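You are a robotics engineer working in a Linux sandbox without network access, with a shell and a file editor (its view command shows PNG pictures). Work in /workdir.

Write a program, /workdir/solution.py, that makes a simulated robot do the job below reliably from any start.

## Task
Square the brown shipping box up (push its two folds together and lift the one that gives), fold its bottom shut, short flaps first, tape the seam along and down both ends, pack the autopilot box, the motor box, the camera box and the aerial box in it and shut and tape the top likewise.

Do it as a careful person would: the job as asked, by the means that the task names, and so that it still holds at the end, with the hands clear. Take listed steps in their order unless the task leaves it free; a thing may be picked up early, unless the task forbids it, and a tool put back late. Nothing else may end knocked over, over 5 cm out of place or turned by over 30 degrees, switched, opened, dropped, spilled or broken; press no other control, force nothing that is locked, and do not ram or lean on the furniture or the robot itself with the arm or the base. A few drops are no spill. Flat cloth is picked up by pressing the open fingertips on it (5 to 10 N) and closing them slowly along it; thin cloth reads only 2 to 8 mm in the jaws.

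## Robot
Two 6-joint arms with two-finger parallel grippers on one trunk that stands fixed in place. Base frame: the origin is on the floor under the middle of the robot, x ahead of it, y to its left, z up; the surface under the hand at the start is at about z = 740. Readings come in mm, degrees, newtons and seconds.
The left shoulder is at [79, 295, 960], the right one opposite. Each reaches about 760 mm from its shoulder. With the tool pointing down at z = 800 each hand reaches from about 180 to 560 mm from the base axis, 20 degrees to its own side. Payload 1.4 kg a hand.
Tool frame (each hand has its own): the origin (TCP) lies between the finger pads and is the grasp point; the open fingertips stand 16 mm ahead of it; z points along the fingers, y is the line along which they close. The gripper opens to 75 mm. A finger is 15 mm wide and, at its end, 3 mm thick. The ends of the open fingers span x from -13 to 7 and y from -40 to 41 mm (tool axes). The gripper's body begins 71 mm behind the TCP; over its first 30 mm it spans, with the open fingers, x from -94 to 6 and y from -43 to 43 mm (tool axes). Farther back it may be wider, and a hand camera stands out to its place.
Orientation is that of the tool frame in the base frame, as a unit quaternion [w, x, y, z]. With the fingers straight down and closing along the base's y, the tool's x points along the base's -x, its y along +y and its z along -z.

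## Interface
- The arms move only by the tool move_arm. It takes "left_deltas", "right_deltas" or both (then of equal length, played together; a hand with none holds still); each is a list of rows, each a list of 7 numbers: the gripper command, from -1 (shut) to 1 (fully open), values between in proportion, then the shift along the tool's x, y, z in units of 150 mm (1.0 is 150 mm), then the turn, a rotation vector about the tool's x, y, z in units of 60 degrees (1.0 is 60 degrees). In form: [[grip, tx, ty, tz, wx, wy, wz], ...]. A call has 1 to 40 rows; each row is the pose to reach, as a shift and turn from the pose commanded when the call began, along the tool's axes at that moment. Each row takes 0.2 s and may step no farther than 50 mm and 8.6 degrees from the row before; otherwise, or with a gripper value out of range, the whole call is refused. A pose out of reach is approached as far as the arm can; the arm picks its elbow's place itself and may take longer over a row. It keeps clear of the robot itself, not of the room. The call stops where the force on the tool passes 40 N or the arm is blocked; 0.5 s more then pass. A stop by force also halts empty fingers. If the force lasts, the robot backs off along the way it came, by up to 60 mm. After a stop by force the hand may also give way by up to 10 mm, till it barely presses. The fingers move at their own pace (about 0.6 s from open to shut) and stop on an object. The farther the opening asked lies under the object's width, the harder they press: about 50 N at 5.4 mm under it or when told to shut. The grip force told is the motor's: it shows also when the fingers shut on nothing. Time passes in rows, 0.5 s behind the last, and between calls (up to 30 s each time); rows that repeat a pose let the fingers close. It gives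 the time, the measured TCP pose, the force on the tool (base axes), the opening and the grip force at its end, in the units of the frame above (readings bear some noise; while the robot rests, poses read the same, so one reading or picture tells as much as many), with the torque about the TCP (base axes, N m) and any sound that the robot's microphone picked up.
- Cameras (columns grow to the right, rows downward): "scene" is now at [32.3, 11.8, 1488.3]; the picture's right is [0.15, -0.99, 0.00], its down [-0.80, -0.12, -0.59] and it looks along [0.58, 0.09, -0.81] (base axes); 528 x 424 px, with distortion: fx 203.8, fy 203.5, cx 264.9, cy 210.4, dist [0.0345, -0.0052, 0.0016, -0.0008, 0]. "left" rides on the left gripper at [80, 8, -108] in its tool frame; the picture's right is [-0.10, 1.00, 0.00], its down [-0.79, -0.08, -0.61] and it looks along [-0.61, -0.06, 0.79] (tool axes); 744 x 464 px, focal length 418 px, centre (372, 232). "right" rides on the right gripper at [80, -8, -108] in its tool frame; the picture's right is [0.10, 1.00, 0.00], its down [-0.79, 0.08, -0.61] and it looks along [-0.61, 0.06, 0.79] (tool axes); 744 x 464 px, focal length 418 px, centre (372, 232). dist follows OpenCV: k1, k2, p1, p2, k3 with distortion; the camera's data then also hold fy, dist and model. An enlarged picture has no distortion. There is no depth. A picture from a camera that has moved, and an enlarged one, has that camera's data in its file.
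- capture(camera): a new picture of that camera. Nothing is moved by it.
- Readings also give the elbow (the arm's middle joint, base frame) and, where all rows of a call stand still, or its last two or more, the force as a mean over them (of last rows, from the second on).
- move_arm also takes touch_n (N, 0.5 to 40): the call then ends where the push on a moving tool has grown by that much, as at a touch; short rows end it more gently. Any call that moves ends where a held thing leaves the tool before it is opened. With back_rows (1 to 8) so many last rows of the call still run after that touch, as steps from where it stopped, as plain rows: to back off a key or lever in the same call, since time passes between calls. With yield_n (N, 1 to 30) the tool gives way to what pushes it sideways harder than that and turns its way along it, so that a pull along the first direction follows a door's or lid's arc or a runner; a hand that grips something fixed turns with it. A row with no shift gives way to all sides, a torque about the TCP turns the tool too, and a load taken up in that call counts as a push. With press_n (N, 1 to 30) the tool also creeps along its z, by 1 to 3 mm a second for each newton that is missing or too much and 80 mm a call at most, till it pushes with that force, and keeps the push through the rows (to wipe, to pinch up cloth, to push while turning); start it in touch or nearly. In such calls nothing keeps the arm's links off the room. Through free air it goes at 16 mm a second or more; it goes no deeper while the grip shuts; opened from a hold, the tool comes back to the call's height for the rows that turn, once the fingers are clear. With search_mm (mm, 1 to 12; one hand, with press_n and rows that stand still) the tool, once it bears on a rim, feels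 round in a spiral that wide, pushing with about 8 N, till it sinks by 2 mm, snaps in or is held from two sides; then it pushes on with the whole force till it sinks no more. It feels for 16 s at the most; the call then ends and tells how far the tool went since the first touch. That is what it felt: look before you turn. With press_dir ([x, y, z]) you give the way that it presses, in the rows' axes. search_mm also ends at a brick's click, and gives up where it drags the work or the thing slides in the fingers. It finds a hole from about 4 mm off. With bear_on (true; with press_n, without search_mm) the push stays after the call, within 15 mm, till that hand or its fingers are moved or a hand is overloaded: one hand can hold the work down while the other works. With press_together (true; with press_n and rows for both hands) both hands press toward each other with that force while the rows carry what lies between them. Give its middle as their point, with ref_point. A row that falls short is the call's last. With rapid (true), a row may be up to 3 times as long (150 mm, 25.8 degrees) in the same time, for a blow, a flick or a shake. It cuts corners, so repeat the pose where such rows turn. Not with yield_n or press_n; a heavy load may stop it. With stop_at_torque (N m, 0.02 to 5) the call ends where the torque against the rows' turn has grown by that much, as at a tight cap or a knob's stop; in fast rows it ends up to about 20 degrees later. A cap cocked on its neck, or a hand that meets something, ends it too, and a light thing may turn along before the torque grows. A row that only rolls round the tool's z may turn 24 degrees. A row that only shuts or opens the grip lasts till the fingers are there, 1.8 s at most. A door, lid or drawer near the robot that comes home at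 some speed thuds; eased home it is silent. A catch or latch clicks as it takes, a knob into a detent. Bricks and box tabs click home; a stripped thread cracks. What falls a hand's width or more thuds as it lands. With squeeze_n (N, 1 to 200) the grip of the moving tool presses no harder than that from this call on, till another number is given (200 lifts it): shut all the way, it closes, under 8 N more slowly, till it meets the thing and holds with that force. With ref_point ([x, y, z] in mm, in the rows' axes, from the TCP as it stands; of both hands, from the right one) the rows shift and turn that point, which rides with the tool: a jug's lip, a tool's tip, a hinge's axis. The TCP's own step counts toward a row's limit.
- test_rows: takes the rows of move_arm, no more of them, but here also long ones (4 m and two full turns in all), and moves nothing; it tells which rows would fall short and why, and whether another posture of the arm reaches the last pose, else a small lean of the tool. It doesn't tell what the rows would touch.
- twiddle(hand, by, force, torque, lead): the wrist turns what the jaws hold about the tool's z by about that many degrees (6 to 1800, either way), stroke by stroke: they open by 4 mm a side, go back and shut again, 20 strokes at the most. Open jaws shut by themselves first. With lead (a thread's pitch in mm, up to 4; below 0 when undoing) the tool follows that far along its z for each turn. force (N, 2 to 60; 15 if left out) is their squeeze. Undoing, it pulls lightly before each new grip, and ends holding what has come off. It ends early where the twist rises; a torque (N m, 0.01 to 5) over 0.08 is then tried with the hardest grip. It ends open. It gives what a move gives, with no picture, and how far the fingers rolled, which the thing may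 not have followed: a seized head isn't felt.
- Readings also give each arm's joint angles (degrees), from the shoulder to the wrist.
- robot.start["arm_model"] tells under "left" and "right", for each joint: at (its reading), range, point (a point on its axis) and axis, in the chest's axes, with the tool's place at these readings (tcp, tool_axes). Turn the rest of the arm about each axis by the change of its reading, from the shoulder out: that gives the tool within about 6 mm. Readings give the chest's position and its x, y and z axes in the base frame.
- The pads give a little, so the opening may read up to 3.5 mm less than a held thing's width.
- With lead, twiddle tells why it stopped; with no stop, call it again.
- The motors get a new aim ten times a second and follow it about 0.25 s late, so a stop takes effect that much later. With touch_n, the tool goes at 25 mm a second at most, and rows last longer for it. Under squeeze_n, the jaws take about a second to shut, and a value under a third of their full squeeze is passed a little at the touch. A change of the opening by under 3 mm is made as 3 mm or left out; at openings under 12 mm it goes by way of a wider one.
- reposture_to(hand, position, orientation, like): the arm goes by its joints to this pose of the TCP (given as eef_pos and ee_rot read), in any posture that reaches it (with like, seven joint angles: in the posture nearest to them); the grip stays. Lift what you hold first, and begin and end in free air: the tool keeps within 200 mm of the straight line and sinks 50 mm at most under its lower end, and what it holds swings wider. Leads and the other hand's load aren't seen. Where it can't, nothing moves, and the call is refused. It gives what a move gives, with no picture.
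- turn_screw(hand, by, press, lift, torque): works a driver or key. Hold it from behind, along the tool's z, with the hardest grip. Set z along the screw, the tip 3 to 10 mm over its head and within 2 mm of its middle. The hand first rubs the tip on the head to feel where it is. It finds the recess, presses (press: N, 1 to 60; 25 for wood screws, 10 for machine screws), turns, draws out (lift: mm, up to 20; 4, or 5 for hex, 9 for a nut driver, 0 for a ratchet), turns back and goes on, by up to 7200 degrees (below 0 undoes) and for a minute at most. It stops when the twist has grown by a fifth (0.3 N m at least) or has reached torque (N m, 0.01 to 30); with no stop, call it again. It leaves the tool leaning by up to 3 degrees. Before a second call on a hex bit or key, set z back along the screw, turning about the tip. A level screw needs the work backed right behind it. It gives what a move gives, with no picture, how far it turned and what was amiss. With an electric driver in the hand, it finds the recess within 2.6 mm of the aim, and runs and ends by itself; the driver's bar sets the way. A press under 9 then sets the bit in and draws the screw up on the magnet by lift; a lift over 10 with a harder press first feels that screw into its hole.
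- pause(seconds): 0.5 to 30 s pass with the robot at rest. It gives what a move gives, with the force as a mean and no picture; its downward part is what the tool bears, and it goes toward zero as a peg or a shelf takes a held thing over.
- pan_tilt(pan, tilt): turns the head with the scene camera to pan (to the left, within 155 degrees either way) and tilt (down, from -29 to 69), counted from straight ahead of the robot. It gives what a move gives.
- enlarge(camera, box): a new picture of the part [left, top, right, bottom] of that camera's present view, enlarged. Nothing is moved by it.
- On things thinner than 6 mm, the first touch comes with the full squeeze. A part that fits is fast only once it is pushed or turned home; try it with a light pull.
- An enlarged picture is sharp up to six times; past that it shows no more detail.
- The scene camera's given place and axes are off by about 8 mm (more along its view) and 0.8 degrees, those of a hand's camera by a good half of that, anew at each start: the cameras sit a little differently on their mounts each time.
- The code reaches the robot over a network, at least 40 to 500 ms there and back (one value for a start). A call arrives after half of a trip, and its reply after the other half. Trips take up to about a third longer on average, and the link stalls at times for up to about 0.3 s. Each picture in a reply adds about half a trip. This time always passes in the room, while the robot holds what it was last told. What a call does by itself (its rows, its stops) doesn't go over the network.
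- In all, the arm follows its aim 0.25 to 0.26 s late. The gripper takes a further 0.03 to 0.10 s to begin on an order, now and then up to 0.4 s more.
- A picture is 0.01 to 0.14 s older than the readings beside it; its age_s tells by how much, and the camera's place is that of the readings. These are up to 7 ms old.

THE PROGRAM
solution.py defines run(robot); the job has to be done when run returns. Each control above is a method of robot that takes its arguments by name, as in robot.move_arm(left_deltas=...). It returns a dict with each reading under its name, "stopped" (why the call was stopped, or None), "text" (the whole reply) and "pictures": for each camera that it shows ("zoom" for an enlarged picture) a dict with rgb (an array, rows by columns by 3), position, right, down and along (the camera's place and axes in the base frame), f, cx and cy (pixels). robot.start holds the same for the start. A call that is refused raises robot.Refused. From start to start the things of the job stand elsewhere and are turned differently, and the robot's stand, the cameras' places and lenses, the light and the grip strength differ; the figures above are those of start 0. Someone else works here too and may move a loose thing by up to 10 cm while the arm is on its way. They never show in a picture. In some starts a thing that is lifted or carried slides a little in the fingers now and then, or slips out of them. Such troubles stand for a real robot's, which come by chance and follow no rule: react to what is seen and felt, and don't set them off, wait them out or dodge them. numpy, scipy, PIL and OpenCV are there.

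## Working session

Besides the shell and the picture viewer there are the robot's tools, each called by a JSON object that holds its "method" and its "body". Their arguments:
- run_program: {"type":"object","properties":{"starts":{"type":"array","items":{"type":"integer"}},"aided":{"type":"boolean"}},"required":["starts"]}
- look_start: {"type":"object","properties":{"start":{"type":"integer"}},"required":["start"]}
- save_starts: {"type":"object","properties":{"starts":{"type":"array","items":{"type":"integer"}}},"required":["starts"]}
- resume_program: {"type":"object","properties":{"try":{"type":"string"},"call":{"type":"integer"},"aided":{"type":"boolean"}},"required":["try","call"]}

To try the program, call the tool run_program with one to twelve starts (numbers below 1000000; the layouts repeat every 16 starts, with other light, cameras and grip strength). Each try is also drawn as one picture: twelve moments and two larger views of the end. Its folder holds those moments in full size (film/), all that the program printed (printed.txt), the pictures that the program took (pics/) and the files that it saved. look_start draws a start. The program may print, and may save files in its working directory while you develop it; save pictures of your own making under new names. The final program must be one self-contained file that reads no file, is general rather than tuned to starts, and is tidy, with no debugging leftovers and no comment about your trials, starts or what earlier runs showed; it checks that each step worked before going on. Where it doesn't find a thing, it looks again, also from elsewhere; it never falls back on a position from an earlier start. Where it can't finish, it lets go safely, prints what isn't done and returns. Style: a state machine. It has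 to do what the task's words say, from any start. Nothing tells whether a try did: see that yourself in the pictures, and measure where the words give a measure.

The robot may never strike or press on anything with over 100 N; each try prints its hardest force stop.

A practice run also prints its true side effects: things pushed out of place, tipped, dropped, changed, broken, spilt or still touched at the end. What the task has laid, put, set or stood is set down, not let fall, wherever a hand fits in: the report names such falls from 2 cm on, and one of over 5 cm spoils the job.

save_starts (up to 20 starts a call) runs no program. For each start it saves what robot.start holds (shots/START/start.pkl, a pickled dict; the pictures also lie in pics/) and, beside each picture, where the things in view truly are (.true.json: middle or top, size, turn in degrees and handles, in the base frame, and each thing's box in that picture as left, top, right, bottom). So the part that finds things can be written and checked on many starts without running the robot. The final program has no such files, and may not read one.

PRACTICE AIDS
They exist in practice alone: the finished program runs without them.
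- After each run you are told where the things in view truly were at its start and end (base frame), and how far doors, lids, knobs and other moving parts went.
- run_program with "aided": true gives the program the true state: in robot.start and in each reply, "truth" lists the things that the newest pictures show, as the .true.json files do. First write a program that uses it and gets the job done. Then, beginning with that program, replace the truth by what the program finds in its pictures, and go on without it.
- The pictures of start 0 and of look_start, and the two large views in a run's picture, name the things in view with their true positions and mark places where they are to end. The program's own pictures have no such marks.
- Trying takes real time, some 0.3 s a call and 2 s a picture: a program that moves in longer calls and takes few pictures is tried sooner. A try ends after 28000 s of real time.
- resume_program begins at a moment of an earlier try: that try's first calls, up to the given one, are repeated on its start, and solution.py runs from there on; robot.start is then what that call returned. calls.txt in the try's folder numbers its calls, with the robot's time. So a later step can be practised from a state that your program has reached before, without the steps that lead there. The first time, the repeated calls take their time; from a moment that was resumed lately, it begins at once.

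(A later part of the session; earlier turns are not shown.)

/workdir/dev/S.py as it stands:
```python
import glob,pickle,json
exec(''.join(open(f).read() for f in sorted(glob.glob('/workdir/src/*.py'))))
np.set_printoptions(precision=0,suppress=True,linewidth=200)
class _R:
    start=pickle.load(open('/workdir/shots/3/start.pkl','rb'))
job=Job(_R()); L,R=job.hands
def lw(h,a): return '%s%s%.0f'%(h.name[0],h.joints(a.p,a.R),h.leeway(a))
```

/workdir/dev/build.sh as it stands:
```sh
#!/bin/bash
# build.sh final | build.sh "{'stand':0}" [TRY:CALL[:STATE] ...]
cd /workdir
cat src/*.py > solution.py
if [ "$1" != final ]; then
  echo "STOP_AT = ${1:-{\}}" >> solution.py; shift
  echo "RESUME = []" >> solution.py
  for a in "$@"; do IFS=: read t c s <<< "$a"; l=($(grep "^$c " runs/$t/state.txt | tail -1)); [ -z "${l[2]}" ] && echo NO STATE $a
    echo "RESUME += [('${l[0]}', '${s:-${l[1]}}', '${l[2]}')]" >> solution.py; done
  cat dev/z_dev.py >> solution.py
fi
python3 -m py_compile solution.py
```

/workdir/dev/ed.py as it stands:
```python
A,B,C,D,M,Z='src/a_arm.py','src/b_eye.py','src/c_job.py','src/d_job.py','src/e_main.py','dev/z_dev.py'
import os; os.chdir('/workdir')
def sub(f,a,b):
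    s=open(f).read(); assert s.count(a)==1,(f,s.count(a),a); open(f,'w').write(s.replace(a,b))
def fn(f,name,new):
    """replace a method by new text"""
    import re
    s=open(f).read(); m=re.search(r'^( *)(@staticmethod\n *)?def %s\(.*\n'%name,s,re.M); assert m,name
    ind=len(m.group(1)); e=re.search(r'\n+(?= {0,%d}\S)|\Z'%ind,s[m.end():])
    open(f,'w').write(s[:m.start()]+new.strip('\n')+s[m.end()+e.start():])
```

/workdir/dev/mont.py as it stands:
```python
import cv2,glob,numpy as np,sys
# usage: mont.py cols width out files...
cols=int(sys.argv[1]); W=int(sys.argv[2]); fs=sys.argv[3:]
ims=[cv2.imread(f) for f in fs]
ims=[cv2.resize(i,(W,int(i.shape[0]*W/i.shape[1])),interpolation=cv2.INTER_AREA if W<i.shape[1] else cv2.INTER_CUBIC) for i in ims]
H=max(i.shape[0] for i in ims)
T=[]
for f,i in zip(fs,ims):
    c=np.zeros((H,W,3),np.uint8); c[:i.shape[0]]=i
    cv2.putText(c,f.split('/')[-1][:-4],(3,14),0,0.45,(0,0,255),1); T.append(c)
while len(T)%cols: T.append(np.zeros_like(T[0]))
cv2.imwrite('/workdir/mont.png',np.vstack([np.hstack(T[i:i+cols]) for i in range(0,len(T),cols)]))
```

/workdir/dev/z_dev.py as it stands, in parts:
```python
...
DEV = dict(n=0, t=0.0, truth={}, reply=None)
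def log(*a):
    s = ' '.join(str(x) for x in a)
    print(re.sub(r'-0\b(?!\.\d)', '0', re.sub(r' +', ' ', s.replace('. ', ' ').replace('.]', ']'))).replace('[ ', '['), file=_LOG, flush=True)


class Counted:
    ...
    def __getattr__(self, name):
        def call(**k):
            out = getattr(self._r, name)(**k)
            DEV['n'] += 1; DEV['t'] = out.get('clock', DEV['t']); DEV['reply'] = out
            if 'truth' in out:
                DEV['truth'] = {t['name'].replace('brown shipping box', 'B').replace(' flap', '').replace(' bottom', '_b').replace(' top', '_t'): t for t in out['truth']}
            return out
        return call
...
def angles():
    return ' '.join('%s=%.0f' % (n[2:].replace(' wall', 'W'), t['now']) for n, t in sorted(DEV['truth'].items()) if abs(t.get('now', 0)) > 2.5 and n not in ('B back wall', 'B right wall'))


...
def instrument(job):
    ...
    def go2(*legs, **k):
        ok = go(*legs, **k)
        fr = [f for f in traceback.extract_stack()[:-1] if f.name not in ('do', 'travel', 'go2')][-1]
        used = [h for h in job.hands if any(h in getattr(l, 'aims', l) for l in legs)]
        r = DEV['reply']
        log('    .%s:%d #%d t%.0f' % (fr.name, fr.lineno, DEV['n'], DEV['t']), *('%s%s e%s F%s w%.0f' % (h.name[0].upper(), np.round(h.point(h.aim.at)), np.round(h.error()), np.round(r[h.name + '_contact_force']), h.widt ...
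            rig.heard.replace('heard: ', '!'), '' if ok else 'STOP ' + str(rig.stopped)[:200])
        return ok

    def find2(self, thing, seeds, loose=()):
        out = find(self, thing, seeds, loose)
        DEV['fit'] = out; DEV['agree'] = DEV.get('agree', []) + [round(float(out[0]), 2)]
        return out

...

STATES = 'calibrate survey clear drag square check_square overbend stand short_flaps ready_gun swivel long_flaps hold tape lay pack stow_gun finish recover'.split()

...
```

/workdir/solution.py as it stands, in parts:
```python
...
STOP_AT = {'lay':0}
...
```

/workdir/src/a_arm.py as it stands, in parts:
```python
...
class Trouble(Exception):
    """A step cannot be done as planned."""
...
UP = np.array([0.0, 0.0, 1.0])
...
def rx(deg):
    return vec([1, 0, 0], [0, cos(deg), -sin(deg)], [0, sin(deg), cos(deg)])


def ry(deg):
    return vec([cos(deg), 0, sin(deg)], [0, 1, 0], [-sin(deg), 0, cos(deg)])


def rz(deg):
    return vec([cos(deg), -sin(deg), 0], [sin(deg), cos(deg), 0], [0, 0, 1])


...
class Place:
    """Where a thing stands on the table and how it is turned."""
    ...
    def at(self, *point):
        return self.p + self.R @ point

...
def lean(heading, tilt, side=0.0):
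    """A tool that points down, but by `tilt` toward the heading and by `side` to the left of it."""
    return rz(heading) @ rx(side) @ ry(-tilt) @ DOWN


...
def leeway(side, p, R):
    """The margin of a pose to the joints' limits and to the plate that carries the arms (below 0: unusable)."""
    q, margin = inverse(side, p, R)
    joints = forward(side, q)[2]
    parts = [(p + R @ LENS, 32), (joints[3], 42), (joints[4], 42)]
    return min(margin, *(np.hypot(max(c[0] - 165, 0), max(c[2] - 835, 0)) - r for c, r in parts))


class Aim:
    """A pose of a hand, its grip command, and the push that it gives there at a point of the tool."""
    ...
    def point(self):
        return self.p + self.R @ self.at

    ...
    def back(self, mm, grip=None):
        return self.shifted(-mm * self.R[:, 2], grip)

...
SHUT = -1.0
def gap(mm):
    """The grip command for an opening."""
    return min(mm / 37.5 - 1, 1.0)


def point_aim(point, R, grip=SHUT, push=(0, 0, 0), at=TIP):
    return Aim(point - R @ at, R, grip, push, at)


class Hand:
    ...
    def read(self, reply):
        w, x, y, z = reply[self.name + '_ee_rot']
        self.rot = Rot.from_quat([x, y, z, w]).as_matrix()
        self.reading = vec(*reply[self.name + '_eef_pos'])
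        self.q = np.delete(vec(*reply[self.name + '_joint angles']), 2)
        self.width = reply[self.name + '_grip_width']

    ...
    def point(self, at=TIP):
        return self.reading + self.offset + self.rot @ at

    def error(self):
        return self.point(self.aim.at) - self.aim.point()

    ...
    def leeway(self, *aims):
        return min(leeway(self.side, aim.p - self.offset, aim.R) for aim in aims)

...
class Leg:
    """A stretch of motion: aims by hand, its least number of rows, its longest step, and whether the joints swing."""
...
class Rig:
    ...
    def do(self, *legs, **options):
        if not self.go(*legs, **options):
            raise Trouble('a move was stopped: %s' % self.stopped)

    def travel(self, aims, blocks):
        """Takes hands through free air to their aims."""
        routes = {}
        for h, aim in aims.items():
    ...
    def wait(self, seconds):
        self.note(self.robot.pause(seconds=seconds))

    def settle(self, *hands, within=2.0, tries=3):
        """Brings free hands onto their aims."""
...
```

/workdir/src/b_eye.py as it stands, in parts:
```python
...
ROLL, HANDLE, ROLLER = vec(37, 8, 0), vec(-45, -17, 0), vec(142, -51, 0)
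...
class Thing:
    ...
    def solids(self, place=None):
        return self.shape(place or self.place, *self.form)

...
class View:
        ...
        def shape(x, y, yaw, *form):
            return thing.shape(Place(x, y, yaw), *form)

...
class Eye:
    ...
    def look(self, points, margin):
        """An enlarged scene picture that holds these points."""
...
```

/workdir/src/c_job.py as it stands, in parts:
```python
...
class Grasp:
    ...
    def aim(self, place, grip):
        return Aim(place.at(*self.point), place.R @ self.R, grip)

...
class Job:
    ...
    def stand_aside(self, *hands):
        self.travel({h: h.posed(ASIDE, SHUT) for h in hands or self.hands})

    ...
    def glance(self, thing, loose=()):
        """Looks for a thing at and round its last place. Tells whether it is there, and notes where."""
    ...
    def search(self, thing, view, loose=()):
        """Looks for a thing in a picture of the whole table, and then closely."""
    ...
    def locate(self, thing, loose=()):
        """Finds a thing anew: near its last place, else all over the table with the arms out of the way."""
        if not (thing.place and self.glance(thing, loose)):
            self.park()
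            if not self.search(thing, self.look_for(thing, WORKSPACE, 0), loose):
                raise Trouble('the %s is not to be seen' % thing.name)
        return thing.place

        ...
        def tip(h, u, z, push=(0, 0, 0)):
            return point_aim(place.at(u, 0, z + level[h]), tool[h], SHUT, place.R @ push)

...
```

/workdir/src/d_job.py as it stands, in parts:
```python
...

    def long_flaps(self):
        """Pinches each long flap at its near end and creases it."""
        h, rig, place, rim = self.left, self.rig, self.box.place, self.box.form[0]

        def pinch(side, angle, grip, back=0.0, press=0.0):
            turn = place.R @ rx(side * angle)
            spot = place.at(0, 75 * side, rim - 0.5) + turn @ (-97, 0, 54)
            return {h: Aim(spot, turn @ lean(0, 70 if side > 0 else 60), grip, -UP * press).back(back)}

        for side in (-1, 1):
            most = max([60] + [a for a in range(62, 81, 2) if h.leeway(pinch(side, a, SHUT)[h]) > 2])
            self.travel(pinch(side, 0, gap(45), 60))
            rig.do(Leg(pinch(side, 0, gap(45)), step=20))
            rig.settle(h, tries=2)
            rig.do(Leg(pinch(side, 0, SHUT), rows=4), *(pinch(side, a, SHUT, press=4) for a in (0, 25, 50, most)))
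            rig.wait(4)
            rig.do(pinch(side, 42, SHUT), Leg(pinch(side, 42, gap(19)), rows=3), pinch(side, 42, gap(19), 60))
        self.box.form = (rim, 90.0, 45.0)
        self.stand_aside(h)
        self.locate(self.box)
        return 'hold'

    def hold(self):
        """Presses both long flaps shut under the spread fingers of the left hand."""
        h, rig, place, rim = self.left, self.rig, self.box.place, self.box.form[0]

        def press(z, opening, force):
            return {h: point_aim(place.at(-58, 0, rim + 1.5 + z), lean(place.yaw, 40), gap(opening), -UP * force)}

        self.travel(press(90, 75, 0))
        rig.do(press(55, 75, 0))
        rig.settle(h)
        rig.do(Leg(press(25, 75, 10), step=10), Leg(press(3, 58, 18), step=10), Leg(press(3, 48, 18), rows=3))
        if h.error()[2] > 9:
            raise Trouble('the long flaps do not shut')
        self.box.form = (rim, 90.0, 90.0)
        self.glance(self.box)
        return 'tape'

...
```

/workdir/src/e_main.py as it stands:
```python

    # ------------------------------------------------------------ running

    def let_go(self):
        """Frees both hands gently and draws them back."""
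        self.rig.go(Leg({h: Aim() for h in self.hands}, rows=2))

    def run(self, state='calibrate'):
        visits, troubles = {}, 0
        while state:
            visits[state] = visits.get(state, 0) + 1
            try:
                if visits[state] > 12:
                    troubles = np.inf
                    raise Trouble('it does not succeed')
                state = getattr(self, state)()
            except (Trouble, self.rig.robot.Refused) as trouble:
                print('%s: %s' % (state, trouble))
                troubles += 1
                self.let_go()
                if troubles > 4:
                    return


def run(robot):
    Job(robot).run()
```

View /workdir/mont.png

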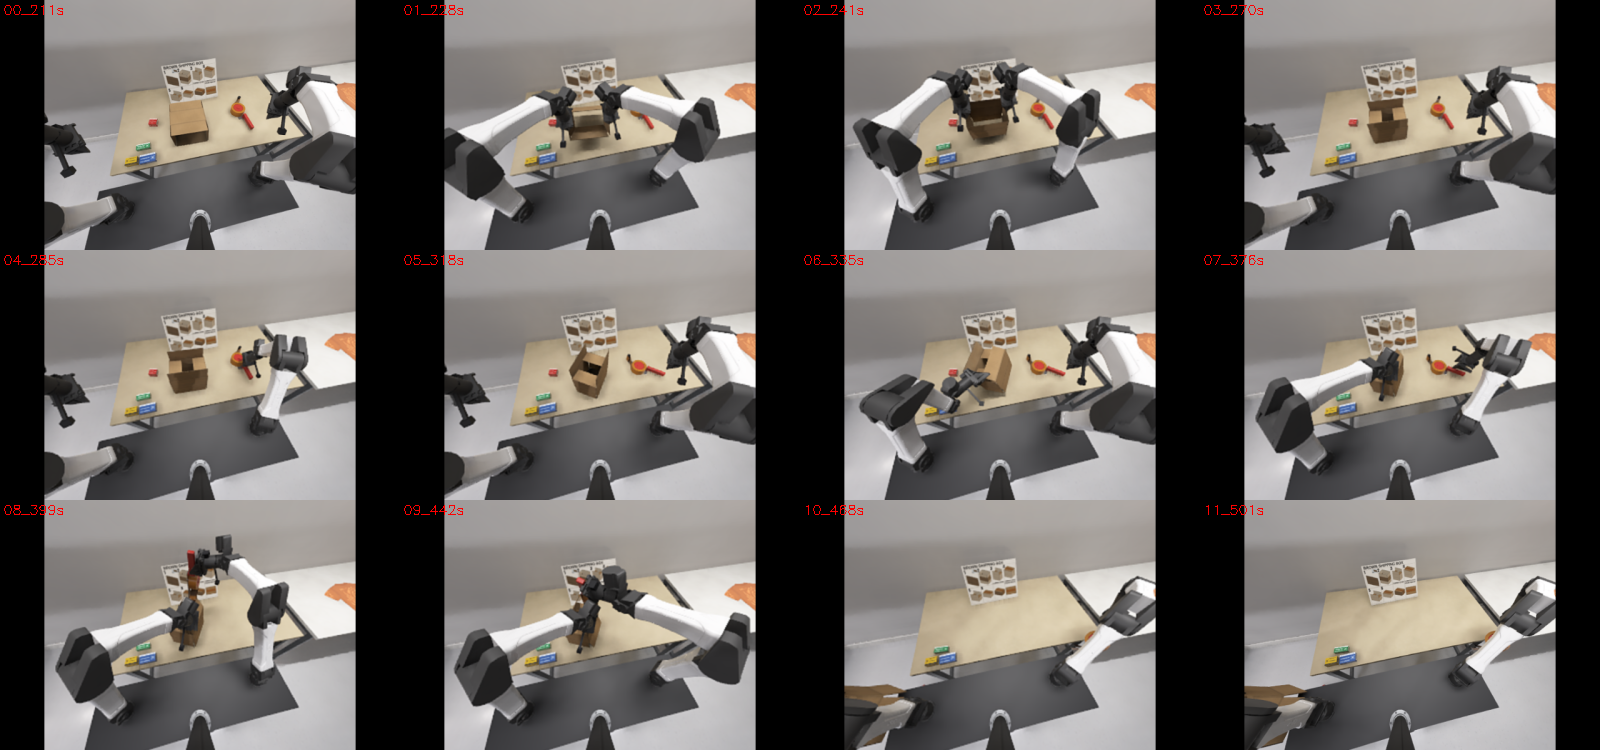

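```bash
cd /workdir; cut -c1-230 runs/044_start3/log.txt | head -12; python3 -c "
import cv2,numpy as np
a=[cv2.imread('runs/057_start3/film/%s.png'%n) for n in ('02_241s','06_335s','07_376s')]; print(a[0].shape)
h,w=a[0].shape[:2]
cv2.imwrite('mont.png',np.hstack([cv2.resize(i[int(h*.25):int(h*.75),int(w*.28):int(w*.68)],None,fx=2.1,fy=2.1,interpolation=cv2.INTER_CUBIC) for i in a]))"
```

```text
in t=183 | L [352 -75 965] e[1 -1 1] b[1 0 0 0 1 0] F[0 0 0] w44
   B[416.0, -115.0, 866.0] y-31.0 t90; back wall=92.6 back_b=-0.8 back_t=0.6 front_t=0.6 left wall=87.4 left_b=101.4 right wall=87.4 right_b=98.1 
50 t=187 | L [368 -44 946] e[-2 -2 -1] b[1 0 0 0 1 0] F[-1 -1 6] w3
   B[416.0, -112.0, 866.0] y-31.0 t90; back wall=92.6 back_b=-0.8 back_t=1.0 front_b=49.6 front_t=0.7 left wall=87.4 left_b=101.3 right wall=87.4 right_b=98.1 
75 t=193 | L [372 -35 923] e[-3 -2 -1] b[1 0 0 0 1 0] F[0 -2 5] w3
   B[416.0, -111.0, 866.0] y-31.0 t90; back wall=92.4 back_b=-0.8 back_t=0.8 front_b=80.3 front_t=0.6 left wall=87.6 left_b=101.3 right wall=87.6 right_b=98.1 
off t=197 | L [330 -2 968] e[-1 -1 1] b[1 0 0 0 1 0] F[2 -3 0] w19
   B[416.0, -111.0, 866.0] y-31.0 t90; back wall=92.6 back_b=-0.8 back_t=0.8 front_b=45.1 front_t=0.6 left wall=87.4 left_b=101.3 right wall=87.4 right_b=98.1 
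in t=203 | L [425 57 966] e[1 0 -1] b[0 -1 0 0 0 0] F[0 0 -1] w45
   B[416.0, -111.0, 866.0] y-31.0 t90; back wall=92.6 back_b=-0.8 back_t=0.8 front_b=45.1 front_t=0.6 left wall=87.4 left_b=101.3 right wall=87.4 right_b=98.1 
50 t=207 | L [402 24 951] e[-2 0 2] b[0 -1 0 0 0 0] F[-2 2 6] w3
   B[413.0, -116.0, 867.0] y-30.0 t90; back wall=92.0 back_b=47.5 back_t=0.7 front_b=45.0 front_t=0.6 left wall=88.0 left_b=101.3 right wall=88.0 right_b=98.1 
(400, 640, 3)
```

View /workdir/mont.png

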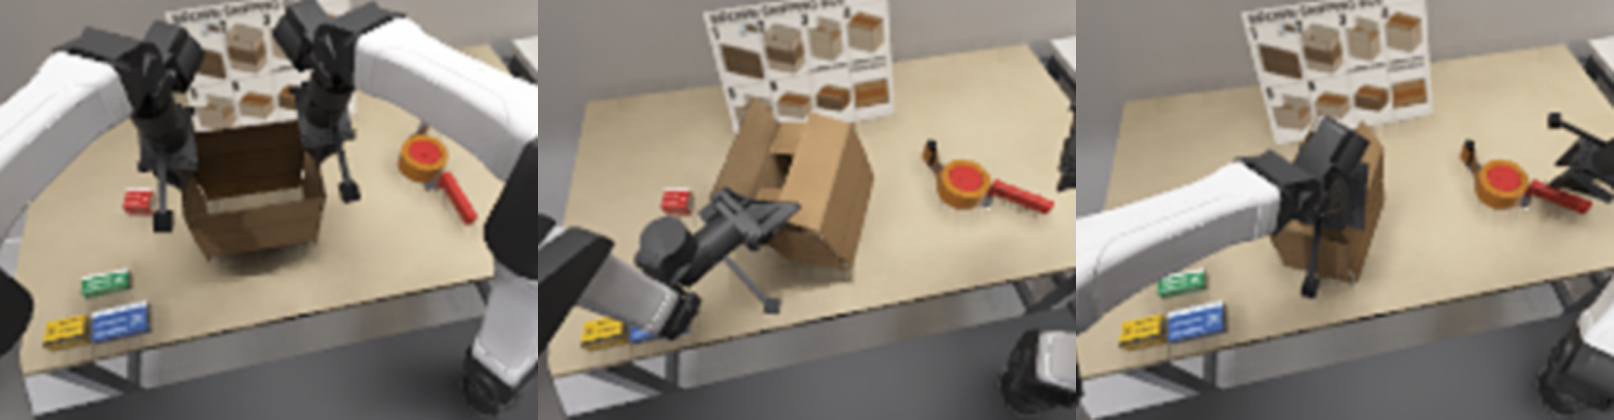

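```bash
cd /workdir; python3 - <<'E'
exec(open('/workdir/dev/ed.py').read())
fn(D,'long_flaps','''
    def long_flaps(self):
        """Pinches each long flap at its near end and creases it, bearing down so that the box does not tip."""
        h, rig, place, rim = self.left, self.rig, self.box.place, self.box.form[0]

        def pinch(angle, grip, back=0.0, press=0.0):
            turn = place.R @ rx(side * angle)
            spot = place.at(0, 75 * side, rim - 0.5) + turn @ (-97, 0, 54)
            return {h: Aim(spot, turn @ lean(0, tilt), grip, -UP * press).back(back)}

        for side, tilts in ((-1, (66, 63, 60, 57, 54)), (1, (79, 76, 73, 70, 67, 64))):
            for tilt in tilts:
                if h.leeway(*(pinch(angle, SHUT, back)[h] for angle, back in ((0, 45), (42, 45), (78, 0)))) > 2:
                    break
            self.travel(pinch(0, gap(45), 45))
            rig.do(Leg(pinch(0, gap(45)), step=20))
            rig.settle(h, tries=2)
            rig.do(Leg(pinch(0, SHUT), rows=4), *(pinch(angle, SHUT, press=10) for angle in (0, 25, 50, 78)))
            rig.wait(4)
            creased = h.width > 1.2 and h.error()[2] < 10
            rig.do(pinch(42, SHUT, press=6), Leg(pinch(42, SHUT), rows=2), Leg(pinch(42, gap(19)), rows=3), pinch(42, gap(19), 45))
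            if not creased:
                raise Trouble('a long flap was not creased')
        self.box.form = (rim, 90.0, 45.0)
        self.stand_aside(h)
        self.locate(self.box)
        return 'hold'
''')
sub(D,'''        if h.error()[2] > 9:
            raise Trouble('the long flaps do not shut')
        self.box.form = (rim, 90.0, 90.0)
        self.glance(self.box)
''','''        self.box.form = (rim, 90.0, 75.0)
        if not self.glance(self.box, (0, 0, 15)) or self.box.form[2] < 78 or h.error()[2] > 9:
            raise Trouble('the long flaps do not shut')
        self.box.form = (rim, 90.0, 90.0)
''')
sub(A,'''            raise Trouble('a move was stopped: %s' % self.stopped)
''','''            raise Trouble('a move was stopped: %s' % self.stopped)
        for h in self.hands:
            if np.linalg.norm(h.error()) > 42:
                raise Trouble('the %s hand is held up' % h.name)
''')
sub(Z,"'%s%s e%s F%s w%.0f' % (h.name[0].upper(), np.round(h.point(h.aim.at)), np.round(h.error()),","'%s%s e%s r%.0f F%s w%.0f' % (h.name[0].upper(), np.round(h.point(h.aim.at)), np.round(h.error()), np.degrees(Rot.from_matrix(h.rot.T @ h.aim.R).magnitude()),")
sub(Z,"                raise\n","                if DEV.setdefault('tr', []).append(1) or len(DEV['tr']) > STOP_AT.get('!', 99): return None\n                raise\n")
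sub(Z,"        log('    .%s:%d","        if fr.name != 'settle' or not ok or rig.heard: log('    .%s:%d")
E
dev/build.sh "{'lay':0,'!':0}" 057_start3:169
```

```text
(no output)
```

{"method": "resume_program", "body": {"try": "057_start3", "call": 169, "aided": true}}

```text
start 3: the program ran to its end; ended at 339 s after 8 calls; force stops 0; side effects: none; picture: runs/058_start3/film.png
truly, at the start (base frame, mm): brown shipping box middle [433.0, -64.0, 742.0], turned -90.0 degrees; autopilot box middle [334.0, 151.0, 755.0], turned 113.0 degrees; brown shipping box inside top [389.0, -64.0, 818.0], turned -90.0 degrees; motor box middle [576.0, 230.0, 760.0], turned 79.0 degrees; camera box middle [478.0, 144.0, 757.0], turned 5.0 degrees; aerial box middle [615.0, 132.0, 755.0], turned -86.0 degrees; brown shipping box front bottom flap middle [344.0, -64.0, 742.0], turned to 0.0 degrees (shut 90.0, open 0.0); brown shipping box left bottom flap middle [348.0, -29.0, 748.0], turned to 0.0 degrees (shut 90.0, open 0.0); brown shipping box back bottom flap middle [344.0, -214.0, 751.0], turned to 0.0 degrees (shut 90.0, open 0.0); brown shipping box left wall middle [433.0, -29.0, 748.0], turned to 2.0 degrees (shut 90.0, open 0.0); brown shipping box back wall middle [433.0, -214.0, 751.0], turned to 178.0 degrees (shut 90.0, open 0.0); brown shipping box left top flap middle [518.0, -29.0, 748.0], turned to 0.0 degrees (shut 90.0, open 0.0); brown shipping box front top flap middle [522.0, -64.0, 742.0], turned to 0.0 degrees (shut 90.0, open 0.0); brown shipping box back top flap middle [522.0, -214.0, 751.0], turned to 0.0 degrees (shut 90.0, open 0.0)
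truly, at the end (base frame, mm): brown shipping box middle [407.0, -110.0, 866.0], turned -28.0 degrees; autopilot box middle [309.0, 259.0, 755.0], turned 91.0 degrees; brown shipping box inside top [443.0, -42.0, 911.0], turned -28.0 degrees; motor box middle [576.0, 230.0, 760.0], turned 79.0 degrees; camera box middle [310.0, 353.0, 757.0], turned -89.0 degrees; aerial box middle [394.0, 291.0, 755.0], turned 91.0 degrees; brown shipping box left bottom flap middle [380.0, -10.0, 910.0], turned to 94.4 degrees (shut 90.0, open 0.0); brown shipping box left wall middle [347.0, 9.0, 866.0], turned to 87.4 degrees (shut 90.0, open 0.0); brown shipping box front bottom flap middle [418.0, -89.0, 947.0], turned to 38.1 degrees (shut 90.0, open 0.0); brown shipping box back bottom flap middle [485.0, 23.0, 955.0], turned to -1.3 degrees (shut 90.0, open 0.0); brown shipping box left top flap middle [348.0, 9.0, 782.0], turned to 0.5 degrees (shut 90.0, open 0.0); brown shipping box back wall middle [485.0, 23.0, 866.0], turned to 92.6 degrees (shut 90.0, open 0.0); brown shipping box right bottom flap middle [512.0, -77.0, 913.0], turned to 89.9 degrees (shut 90.0, open 0.0); brown shipping box front top flap middle [407.0, -109.0, 778.0], turned to 1.3 degrees (shut 90.0, open 0.0); brown shipping box back top flap middle [485.0, 22.0, 778.0], turned to 1.2 degrees (shut 90.0, open 0.0); brown shipping box right top flap middle [544.0, -97.0, 782.0], turned to 0.0 degrees (shut 90.0, open 0.0)
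truly, parts that move: brown shipping box front bottom flap turns from 90 (shut) to 0 (open) degrees: 0 at the start, -1.7 to 68.3 on the way, 38.1 at the end; brown shipping box left bottom flap turns from 90 (shut) to 0 (open) degrees: 0 at the start, -0.6 to 160.5 on the way, 94.4 at the end; brown shipping box back bottom flap turns from 90 (shut) to 0 (open) degrees: 0 at the start, -7.5 to 0.1 on the way, -1.3 at the end; brown shipping box left wall turns from 90 (shut) to 0 (open) degrees: 2 at the start, 2 to 88 on the way, 87.4 at the end; brown shipping box back wall turns from 90 (shut) to 0 (open) degrees: 178 at the start, 88 to 178 on the way, 92.6 at the end; brown shipping box left top flap turns from 90 (shut) to 0 (open) degrees: 0 at the start, 0 to 0.5 on the way, 0.5 at the end; brown shipping box front top flap turns from 90 (shut) to 0 (open) degrees: 0 at the start, 0 to 1.3 on the way, 1.3 at the end; brown shipping box back top flap turns from 90 (shut) to 0 (open) degrees: 0 at the start, -1.7 to 1.2 on the way, 1.2 at the end
```

```bash
cd /workdir; cut -c1-170 runs/058_start3/log.txt | head -90; head -3 runs/057_start3/calls.txt;  head -3 runs/058_start3/calls.txt
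```

```text
== long_flaps #171 t320
 .long_flaps:1237 #172 t324 L[308 -52 981] e[-1 1 -1] r0 F[-1 4 0] w45 
 .long_flaps:1238 #173 t326 L[345 -70 962] e[0 2 -2] r1 F[-2 3 0] w45 
 .long_flaps:1240 #175 t331 L[375 -31 950] e[8 0 24] r6 F[-1 0 6] w3 
 .long_flaps:1243 #177 t339 L[331 -16 969] e[1 -2 4] r1 F[2 -2 0] w19 
!! Trouble a long flap was not creased [('long_flaps', 1245)]
== end #177 t339
1 1.3 s pan_tilt
2 1.5 s capture
3 5.7 s move_arm
1 1.3 s pan_tilt
2 1.5 s capture
3 5.7 s move_arm
```

```bash
cd /workdir; python3 - <<'E'
exec(open('/workdir/dev/ed.py').read())
sub(Z,"DEV['reply'] = out\n","""DEV['reply'] = out
            odd = [l for l in out.get('text', '').splitlines() if re.search('short|reach|clear of|limit|slid|gave way|backed', l) and not out.get('stopped')]
            if odd: log('   TEXT #%d' % DEV['n'], ' | '.join(odd)[:260])
""")
sub(Z,"    def find2(self","""    def snap(tag='', cams=()):
        job.eye.look(np.concatenate(job.box.solids()), 90)
        r = DEV['reply']
        log('   snap #%d' % DEV['n'], tag, angles(), {k: DEV['truth']['B'].get(k) for k in ('centre', 'yaw', 'tilt')} if 'B' in DEV['truth'] else '', *('q%s T%s' % (np.round(h.q), r[h.name + '_torque']) for h in job.hands if h.name + '_torque' in r))
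        for c in cams: rig.robot.capture(camera=c)
    globals()['snap'] = snap

    def find2(self""")
sub(D,"            creased = h.width","            snap('fold', ['left'])\n            creased = h.width")
E
dev/build.sh "{'lay':0,'!':0}" 057_start3:169
```

```text
(no output)
```

{"method": "resume_program", "body": {"try": "057_start3", "call": 169, "aided": true}}

```text
start 3: the program ran to its end; ended at 340 s after 10 calls; force stops 0; side effects: none; picture: runs/059_start3/film.png
truly, at the start (base frame, mm): brown shipping box middle [433.0, -64.0, 742.0], turned -90.0 degrees; autopilot box middle [334.0, 151.0, 755.0], turned 113.0 degrees; brown shipping box inside top [389.0, -64.0, 818.0], turned -90.0 degrees; motor box middle [576.0, 230.0, 760.0], turned 79.0 degrees; camera box middle [478.0, 144.0, 757.0], turned 5.0 degrees; aerial box middle [615.0, 132.0, 755.0], turned -86.0 degrees; brown shipping box front bottom flap middle [344.0, -64.0, 742.0], turned to 0.0 degrees (shut 90.0, open 0.0); brown shipping box left bottom flap middle [348.0, -29.0, 748.0], turned to 0.0 degrees (shut 90.0, open 0.0); brown shipping box back bottom flap middle [344.0, -214.0, 751.0], turned to 0.0 degrees (shut 90.0, open 0.0); brown shipping box left wall middle [433.0, -29.0, 748.0], turned to 2.0 degrees (shut 90.0, open 0.0); brown shipping box back wall middle [433.0, -214.0, 751.0], turned to 178.0 degrees (shut 90.0, open 0.0); brown shipping box left top flap middle [518.0, -29.0, 748.0], turned to 0.0 degrees (shut 90.0, open 0.0); brown shipping box front top flap middle [522.0, -64.0, 742.0], turned to 0.0 degrees (shut 90.0, open 0.0); brown shipping box back top flap middle [522.0, -214.0, 751.0], turned to 0.0 degrees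 (shut 90.0, open 0.0)
truly, at the end (base frame, mm): brown shipping box middle [405.0, -111.0, 866.0], turned -29.0 degrees; brown shipping box inside top [442.0, -44.0, 911.0], turned -29.0 degrees; motor box middle [576.0, 230.0, 760.0], turned 79.0 degrees; camera box middle [310.0, 353.0, 757.0], turned -89.0 degrees; aerial box middle [394.0, 291.0, 755.0], turned 91.0 degrees; brown shipping box left bottom flap middle [380.0, -11.0, 910.0], turned to 94.3 degrees (shut 90.0, open 0.0); brown shipping box left wall middle [347.0, 9.0, 866.0], turned to 87.4 degrees (shut 90.0, open 0.0); brown shipping box front bottom flap middle [416.0, -91.0, 947.0], turned to 37.9 degrees (shut 90.0, open 0.0); brown shipping box back bottom flap middle [485.0, 21.0, 955.0], turned to -1.2 degrees (shut 90.0, open 0.0); brown shipping box left top flap middle [347.0, 8.0, 782.0], turned to 0.5 degrees (shut 90.0, open 0.0); brown shipping box back wall middle [485.0, 20.0, 866.0], turned to 92.6 degrees (shut 90.0, open 0.0); brown shipping box right bottom flap middle [510.0, -79.0, 913.0], turned to 89.9 degrees (shut 90.0, open 0.0); brown shipping box front top flap middle [406.0, -110.0, 778.0], turned to 1.2 degrees (shut 90.0, open 0.0); brown shipping box back top flap middle [484.0, 20.0, 778.0], turned to 1.4 degrees (shut 90.0, open 0.0); brown shipping box right top flap middle [543.0, -99.0, 782.0], turned to 0.0 degrees (shut 90.0, open 0.0); red tape gun middle [472.0, -443.0, 769.0], turned 50.0 degrees
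truly, parts that move: brown shipping box front bottom flap turns from 90 (shut) to 0 (open) degrees: 0 at the start, 0 to 67.4 on the way, 37.9 at the end; brown shipping box left bottom flap turns from 90 (shut) to 0 (open) degrees: 0 at the start, 0 to 94.5 on the way, 94.3 at the end; brown shipping box back bottom flap turns from 90 (shut) to 0 (open) degrees: 0 at the start, -5.5 to 0.1 on the way, -1.2 at the end; brown shipping box left wall turns from 90 (shut) to 0 (open) degrees: 2 at the start, 2 to 89.5 on the way, 87.4 at the end; brown shipping box back wall turns from 90 (shut) to 0 (open) degrees: 178 at the start, 90.5 to 178 on the way, 92.6 at the end; brown shipping box left top flap turns from 90 (shut) to 0 (open) degrees: 0 at the start, 0 to 0.5 on the way, 0.5 at the end; brown shipping box front top flap turns from 90 (shut) to 0 (open) degrees: 0 at the start, 0 to 1.3 on the way, 1.2 at the end; brown shipping box back top flap turns from 90 (shut) to 0 (open) degrees: 0 at the start, -1.4 to 1.4 on the way, 1.4 at the end
```

```bash
cd /workdir; cut -c1-330 runs/059_start3/log.txt | head -90; python3 dev/mont.py 2 700 $(ls runs/059_start3/pics/*.png | tail -2)
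```

```text
== long_flaps #171 t320
 .long_flaps:1237 #172 t324 L[309 -51 980] e[0 2 -2] r0 F[-1 2 2] w45 
 .long_flaps:1238 #173 t326 L[345 -71 961] e[-1 2 -3] r1 F[-2 2 0] w45 
 .long_flaps:1240 #175 t331 L[375 -31 952] e[8 0 26] r6 F[0 1 8] w3 
 snap #177 fold back_b=-6 front_b=67 leftW=90 left_b=94 right_b=90 {'centre': [422.0, -110.0, 901.0], 'yaw': -27.0, 'tilt': 100}
 .long_flaps:1244 #179 t340 L[331 -16 969] e[1 -2 4] r1 F[2 -1 -1] w19 
!! Trouble a long flap was not creased [('long_flaps', 1246)]
== end #179 t340
```

View /workdir/mont.png

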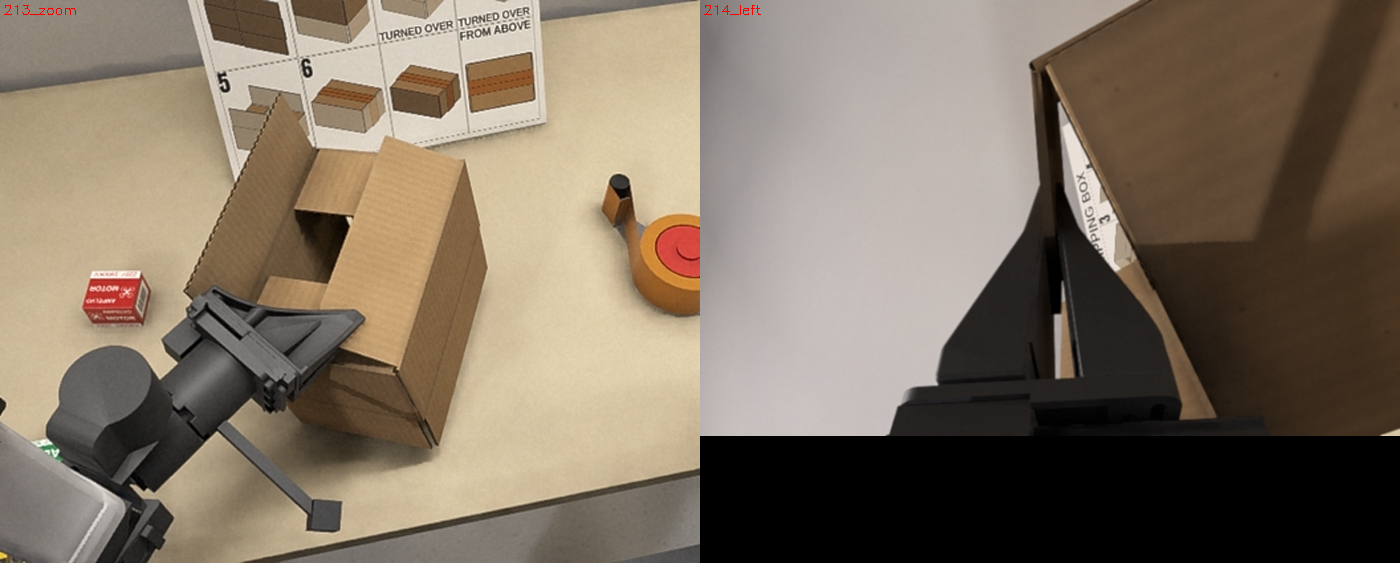

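```bash
cd /workdir; cat > /tmp/t.py <<'E'
exec(open('/workdir/dev/S.py').read())
h=L
for rim in (177,104.5):
  for x,y,yaw in ((440,-50,-33),(450,-50,-33),(465,-50,-33),(450,-70,-33),(450,-70,-42),(440,-80,-45)):
    place=Place(x,y,yaw); out=[]
    for side in (-1,1):
        def pinch(angle,tilt,back=0):
            turn = place.R @ rx(side * angle)
            return Aim(place.at(0, 75 * side, rim - 0.5) + turn @ (-104, 0, 56), turn @ lean(0, tilt), 0).back(back)
        ok=[t for t in range(50,90,2) if h.leeway(*(pinch(a,t,b) for a,b in ((0,38),(42,38),(76,0))))>2]
        out.append(ok and (ok[0],ok[-1]))
        t=ok[-1]+2 if ok else 70
        out.append([lw(h,pinch(a,t,b)) for a,b in ((0,38),(42,38),(76,0)) if h.leeway(pinch(a,t,b))<=2])
    print(rim,x,y,yaw,out)
E
python3 /tmp/t.py
```

```text
177 440 -50 -33 [(50, 72), ['l[ 38.  24. 157. -86.  79.  76.]2'], (50, 80), ['l[ 61.  28. 152. -87. 126. -75.]1']]
177 450 -50 -33 [(50, 74), ['l[ 38.  25. 155. -87.  81.  76.]1'], (50, 80), ['l[ 59.  28. 151. -86. 124. -75.]2']]
177 465 -50 -33 [(50, 76), ['l[ 37.  26. 153. -86.  82.  76.]2'], (50, 82), ['l[ 56.  29. 150. -87. 119. -75.]1']]
177 450 -70 -33 [(50, 76), ['l[ 42.  26. 153. -86.  87.  76.]2'], (50, 84), ['l[ 60.  30. 148. -87. 120. -75.]1']]
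177 450 -70 -42 [(50, 78), ['l[ 35.  27. 152. -86.  73.  75.]2'], (50, 80), ['l[ 54.  28. 151. -87. 110. -75.]1']]
177 440 -80 -45 [(50, 78), ['l[ 35.  27. 151. -86.  70.  75.]2'], (50, 78), ['l[ 55.  27. 151. -86. 110. -75.]2']]
104.5 440 -50 -33 [(50, 52), ['l[ 29.  43. 145. -87.  51.  72.]1'], (50, 66), ['l[ 65.  46. 141. -88. 143. -70.]0']]
104.5 450 -50 -33 [(50, 54), ['l[ 28.  43. 144. -88.  53.  72.]0'], (50, 66), ['l[ 63.  46. 139. -87. 141. -70.]1']]
104.5 465 -50 -33 [(50, 56), ['l[ 28.  44. 142. -87.  54.  73.]1'], (50, 66), ['l[ 61.  47. 138. -86. 139. -71.]2']]
104.5 450 -70 -33 [(50, 54), ['l[ 32.  44. 142. -86.  56.  73.]2'], (50, 68), ['l[ 64.  47. 136. -86. 141. -71.]2']]
104.5 450 -70 -42 [(50, 60), ['l[ 28.  45. 140. -87.  49.  72.]1'], (50, 62), ['l[ 61.  46. 139. -87. 134. -72.]1']]
104.5 440 -80 -45 [(50, 62), ['l[ 29.  45. 140. -88.  49.  72.]0'], (50, 62), ['l[ 61.  45. 140. -88. 131. -72.]0']]
```

```bash
cd /workdir; cat > /tmp/t.py <<'E'
exec(open('/workdir/dev/S.py').read())
h=L
axes = lean(0, 17) @ rz(180); roller=(ROLLER - HANDLE) @ axes
for rim in (104.5,177):
  for x,y,yaw in product((440,460),(-70,-100,-130),(-30,-38,-46)):
    place=Place(x,y,yaw); out=[]
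    for side in (-1,1):
        def pinch(angle,tilt,back=0):
            turn = place.R @ rx(side * angle)
            return Aim(place.at(0, 75 * side, rim - 0.5) + turn @ (-104, 0, 50), turn @ lean(0, tilt), 0).back(back)
        ok=[t for t in range(50,90,2) if h.leeway(*(pinch(a,t,b) for a,b in ((0,38),(42,38),(73,0))))>2]
        out.append(ok and ok[-1])
    def g(u,z,p): return point_aim(place.at(u,0,rim+1.5+z),place.R@ry(p)@rx(90)@axes,at=roller)
    key=((148,-62,85),(138,30,80),(104,12,75),(30,12,70),(-100,12,32),(-145,25,25),(-125,-70,25),(-125,-60,60))
    lws=[R.leeway(g(*k)) for k in key]
    left=[L.leeway(point_aim(place.at(-58,0,rim+z),lean(yaw,40))) for z in (0,90)]+[L.leeway(point_aim(place.at(30,35,rim),lean(yaw,25,-35)))]
    if rim<150 or yaw==-38: print(rim,x,y,yaw,out,np.array(lws),np.array(left), lw(R,g(*key[np.argmin(lws)])))
E
python3 /tmp/t.py
```

```text
104.5 440 -70 -30 [56, 72] [36. 40. 46. 49. 25. 31.  0. 23.] [66. 62. 43.] r[ 91.  32. 150. -81. 136. -58.]0
104.5 440 -70 -38 [60, 66] [43. 47. 55. 47. 36. 33.  1. 30.] [64. 64. 29.] r[ 89.  36. 137. -71. 142. -57.]1
104.5 440 -70 -46 [64, 62] [50. 55. 55. 47. 37. 29.  4. 39.] [63. 64.  3.] r[ 87.  41. 123. -61. 147. -55.]4
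104.5 440 -100 -30 [58, 76] [33. 36. 42. 47. 19. 24.  0. 18.] [73. 59. 36.] r[ 92.  30. 157. -87. 137. -58.]0
104.5 440 -100 -38 [62, 70] [39. 43. 50. 45. 29. 33.  1. 25.] [70. 62. 19.] r[ 89.  33. 144. -76. 142. -57.]1
104.5 440 -100 -46 [66, 66] [46. 51. 54. 44. 38. 29.  4. 33.] [ 70.  63. -18.] r[ 86.  38. 131. -66. 147. -55.]4
104.5 440 -130 -30 [64, 80] [29. 32. 37. 46. 13. 18. -5. 13.] [71. 56. 27.] r[ 92.  30. 164. -93. 137. -58.]-5
104.5 440 -130 -38 [66, 76] [35. 39. 45. 44. 23. 30.  1. 19.] [74. 59.  1.] r[ 89.  31. 151. -81. 142. -57.]1
104.5 440 -130 -46 [68, 70] [42. 46. 54. 42. 34. 29.  4. 27.] [ 75.  60. -32.] r[ 86.  35. 139. -70. 147. -55.]4
104.5 460 -70 -30 [58, 72] [36. 39. 45. 53. 26. 30.  6. 25.] [69. 61. 33.] r[ 87.  32. 150. -82. 132. -59.]6
104.5 460 -70 -38 [62, 68] [43. 47. 54. 51. 37. 37. 11. 32.] [68. 63. 14.] r[ 86.  36. 137. -72. 139. -58.]11
104.5 460 -70 -46 [66, 64] [50. 55. 60. 50. 40. 31. 17. 41.] [ 68.  63. -24.] r[ 84.  41. 123. -62. 145. -56.]17
104.5 460 -100 -30 [62, 76] [33. 36. 41. 51. 19. 23.  0. 20.] [75. 58. 25.] r[ 87.  31. 157. -88. 132. -59.]0
104.5 460 -100 -38 [64, 72] [39. 43. 50. 49. 30. 36. 11. 26.] [ 74.  61. -10.] r[ 85.  33. 144. -77. 138. -58.]11
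104.5 460 -100 -46 [68, 68] [46. 50. 59. 47. 41. 32. 17. 35.] [ 74.  61. -36.] r[ 83.  38. 131. -67. 144. -56.]17
104.5 460 -130 -30 [68, 82] [30. 33. 37. 47. 14. 17. -6. 15.] [67. 54. 13.] r[ 87.  30. 164. -94. 132. -60.]-6
104.5 460 -130 -38 [68, 76] [35. 39. 45. 47. 24. 29.  6. 21.] [ 70.  57. -24.] r[ 85.  31. 151. -82. 138. -58.]6
104.5 460 -130 -46 [72, 72] [42. 46. 54. 45. 35. 32. 17. 29.] [ 71.  58. -49.] r[ 83.  35. 138. -71. 143. -56.]17
177 440 -70 -38 [78, 82] [43. 47. 55. 62. 43. 33. 34. 41.] [67. 47. 11.] r[ 92.   7. 123. -28. 145. -56.]33
177 440 -100 -38 [82, 86] [39. 43. 50. 60. 39. 33. 32. 36.] [ 65.  45. -12.] r[ 89.  15. 143. -56. 142. -57.]32
177 440 -130 -38 [88, 88] [35. 39. 45. 59. 34. 33. 25. 32.] [ 63.  43. -26.] r[ 89.  10. 150. -58. 142. -57.]25
177 460 -70 -38 [82, 84] [43. 47. 54. 66. 46. 37. 33. 43.] [ 67.  47. -18.] r[ 86.  20. 136. -55. 139. -58.]33
177 460 -100 -38 [86, 88] [39. 43. 50. 63. 40. 37. 31. 38.] [ 64.  44. -29.] r[ 85.  15. 143. -57. 138. -58.]31
177 460 -130 -38 [88, 88] [35. 39. 45. 58. 34. 37. 25. 33.] [ 60.  40. -42.] r[ 85.  10. 150. -59. 138. -58.]25
```

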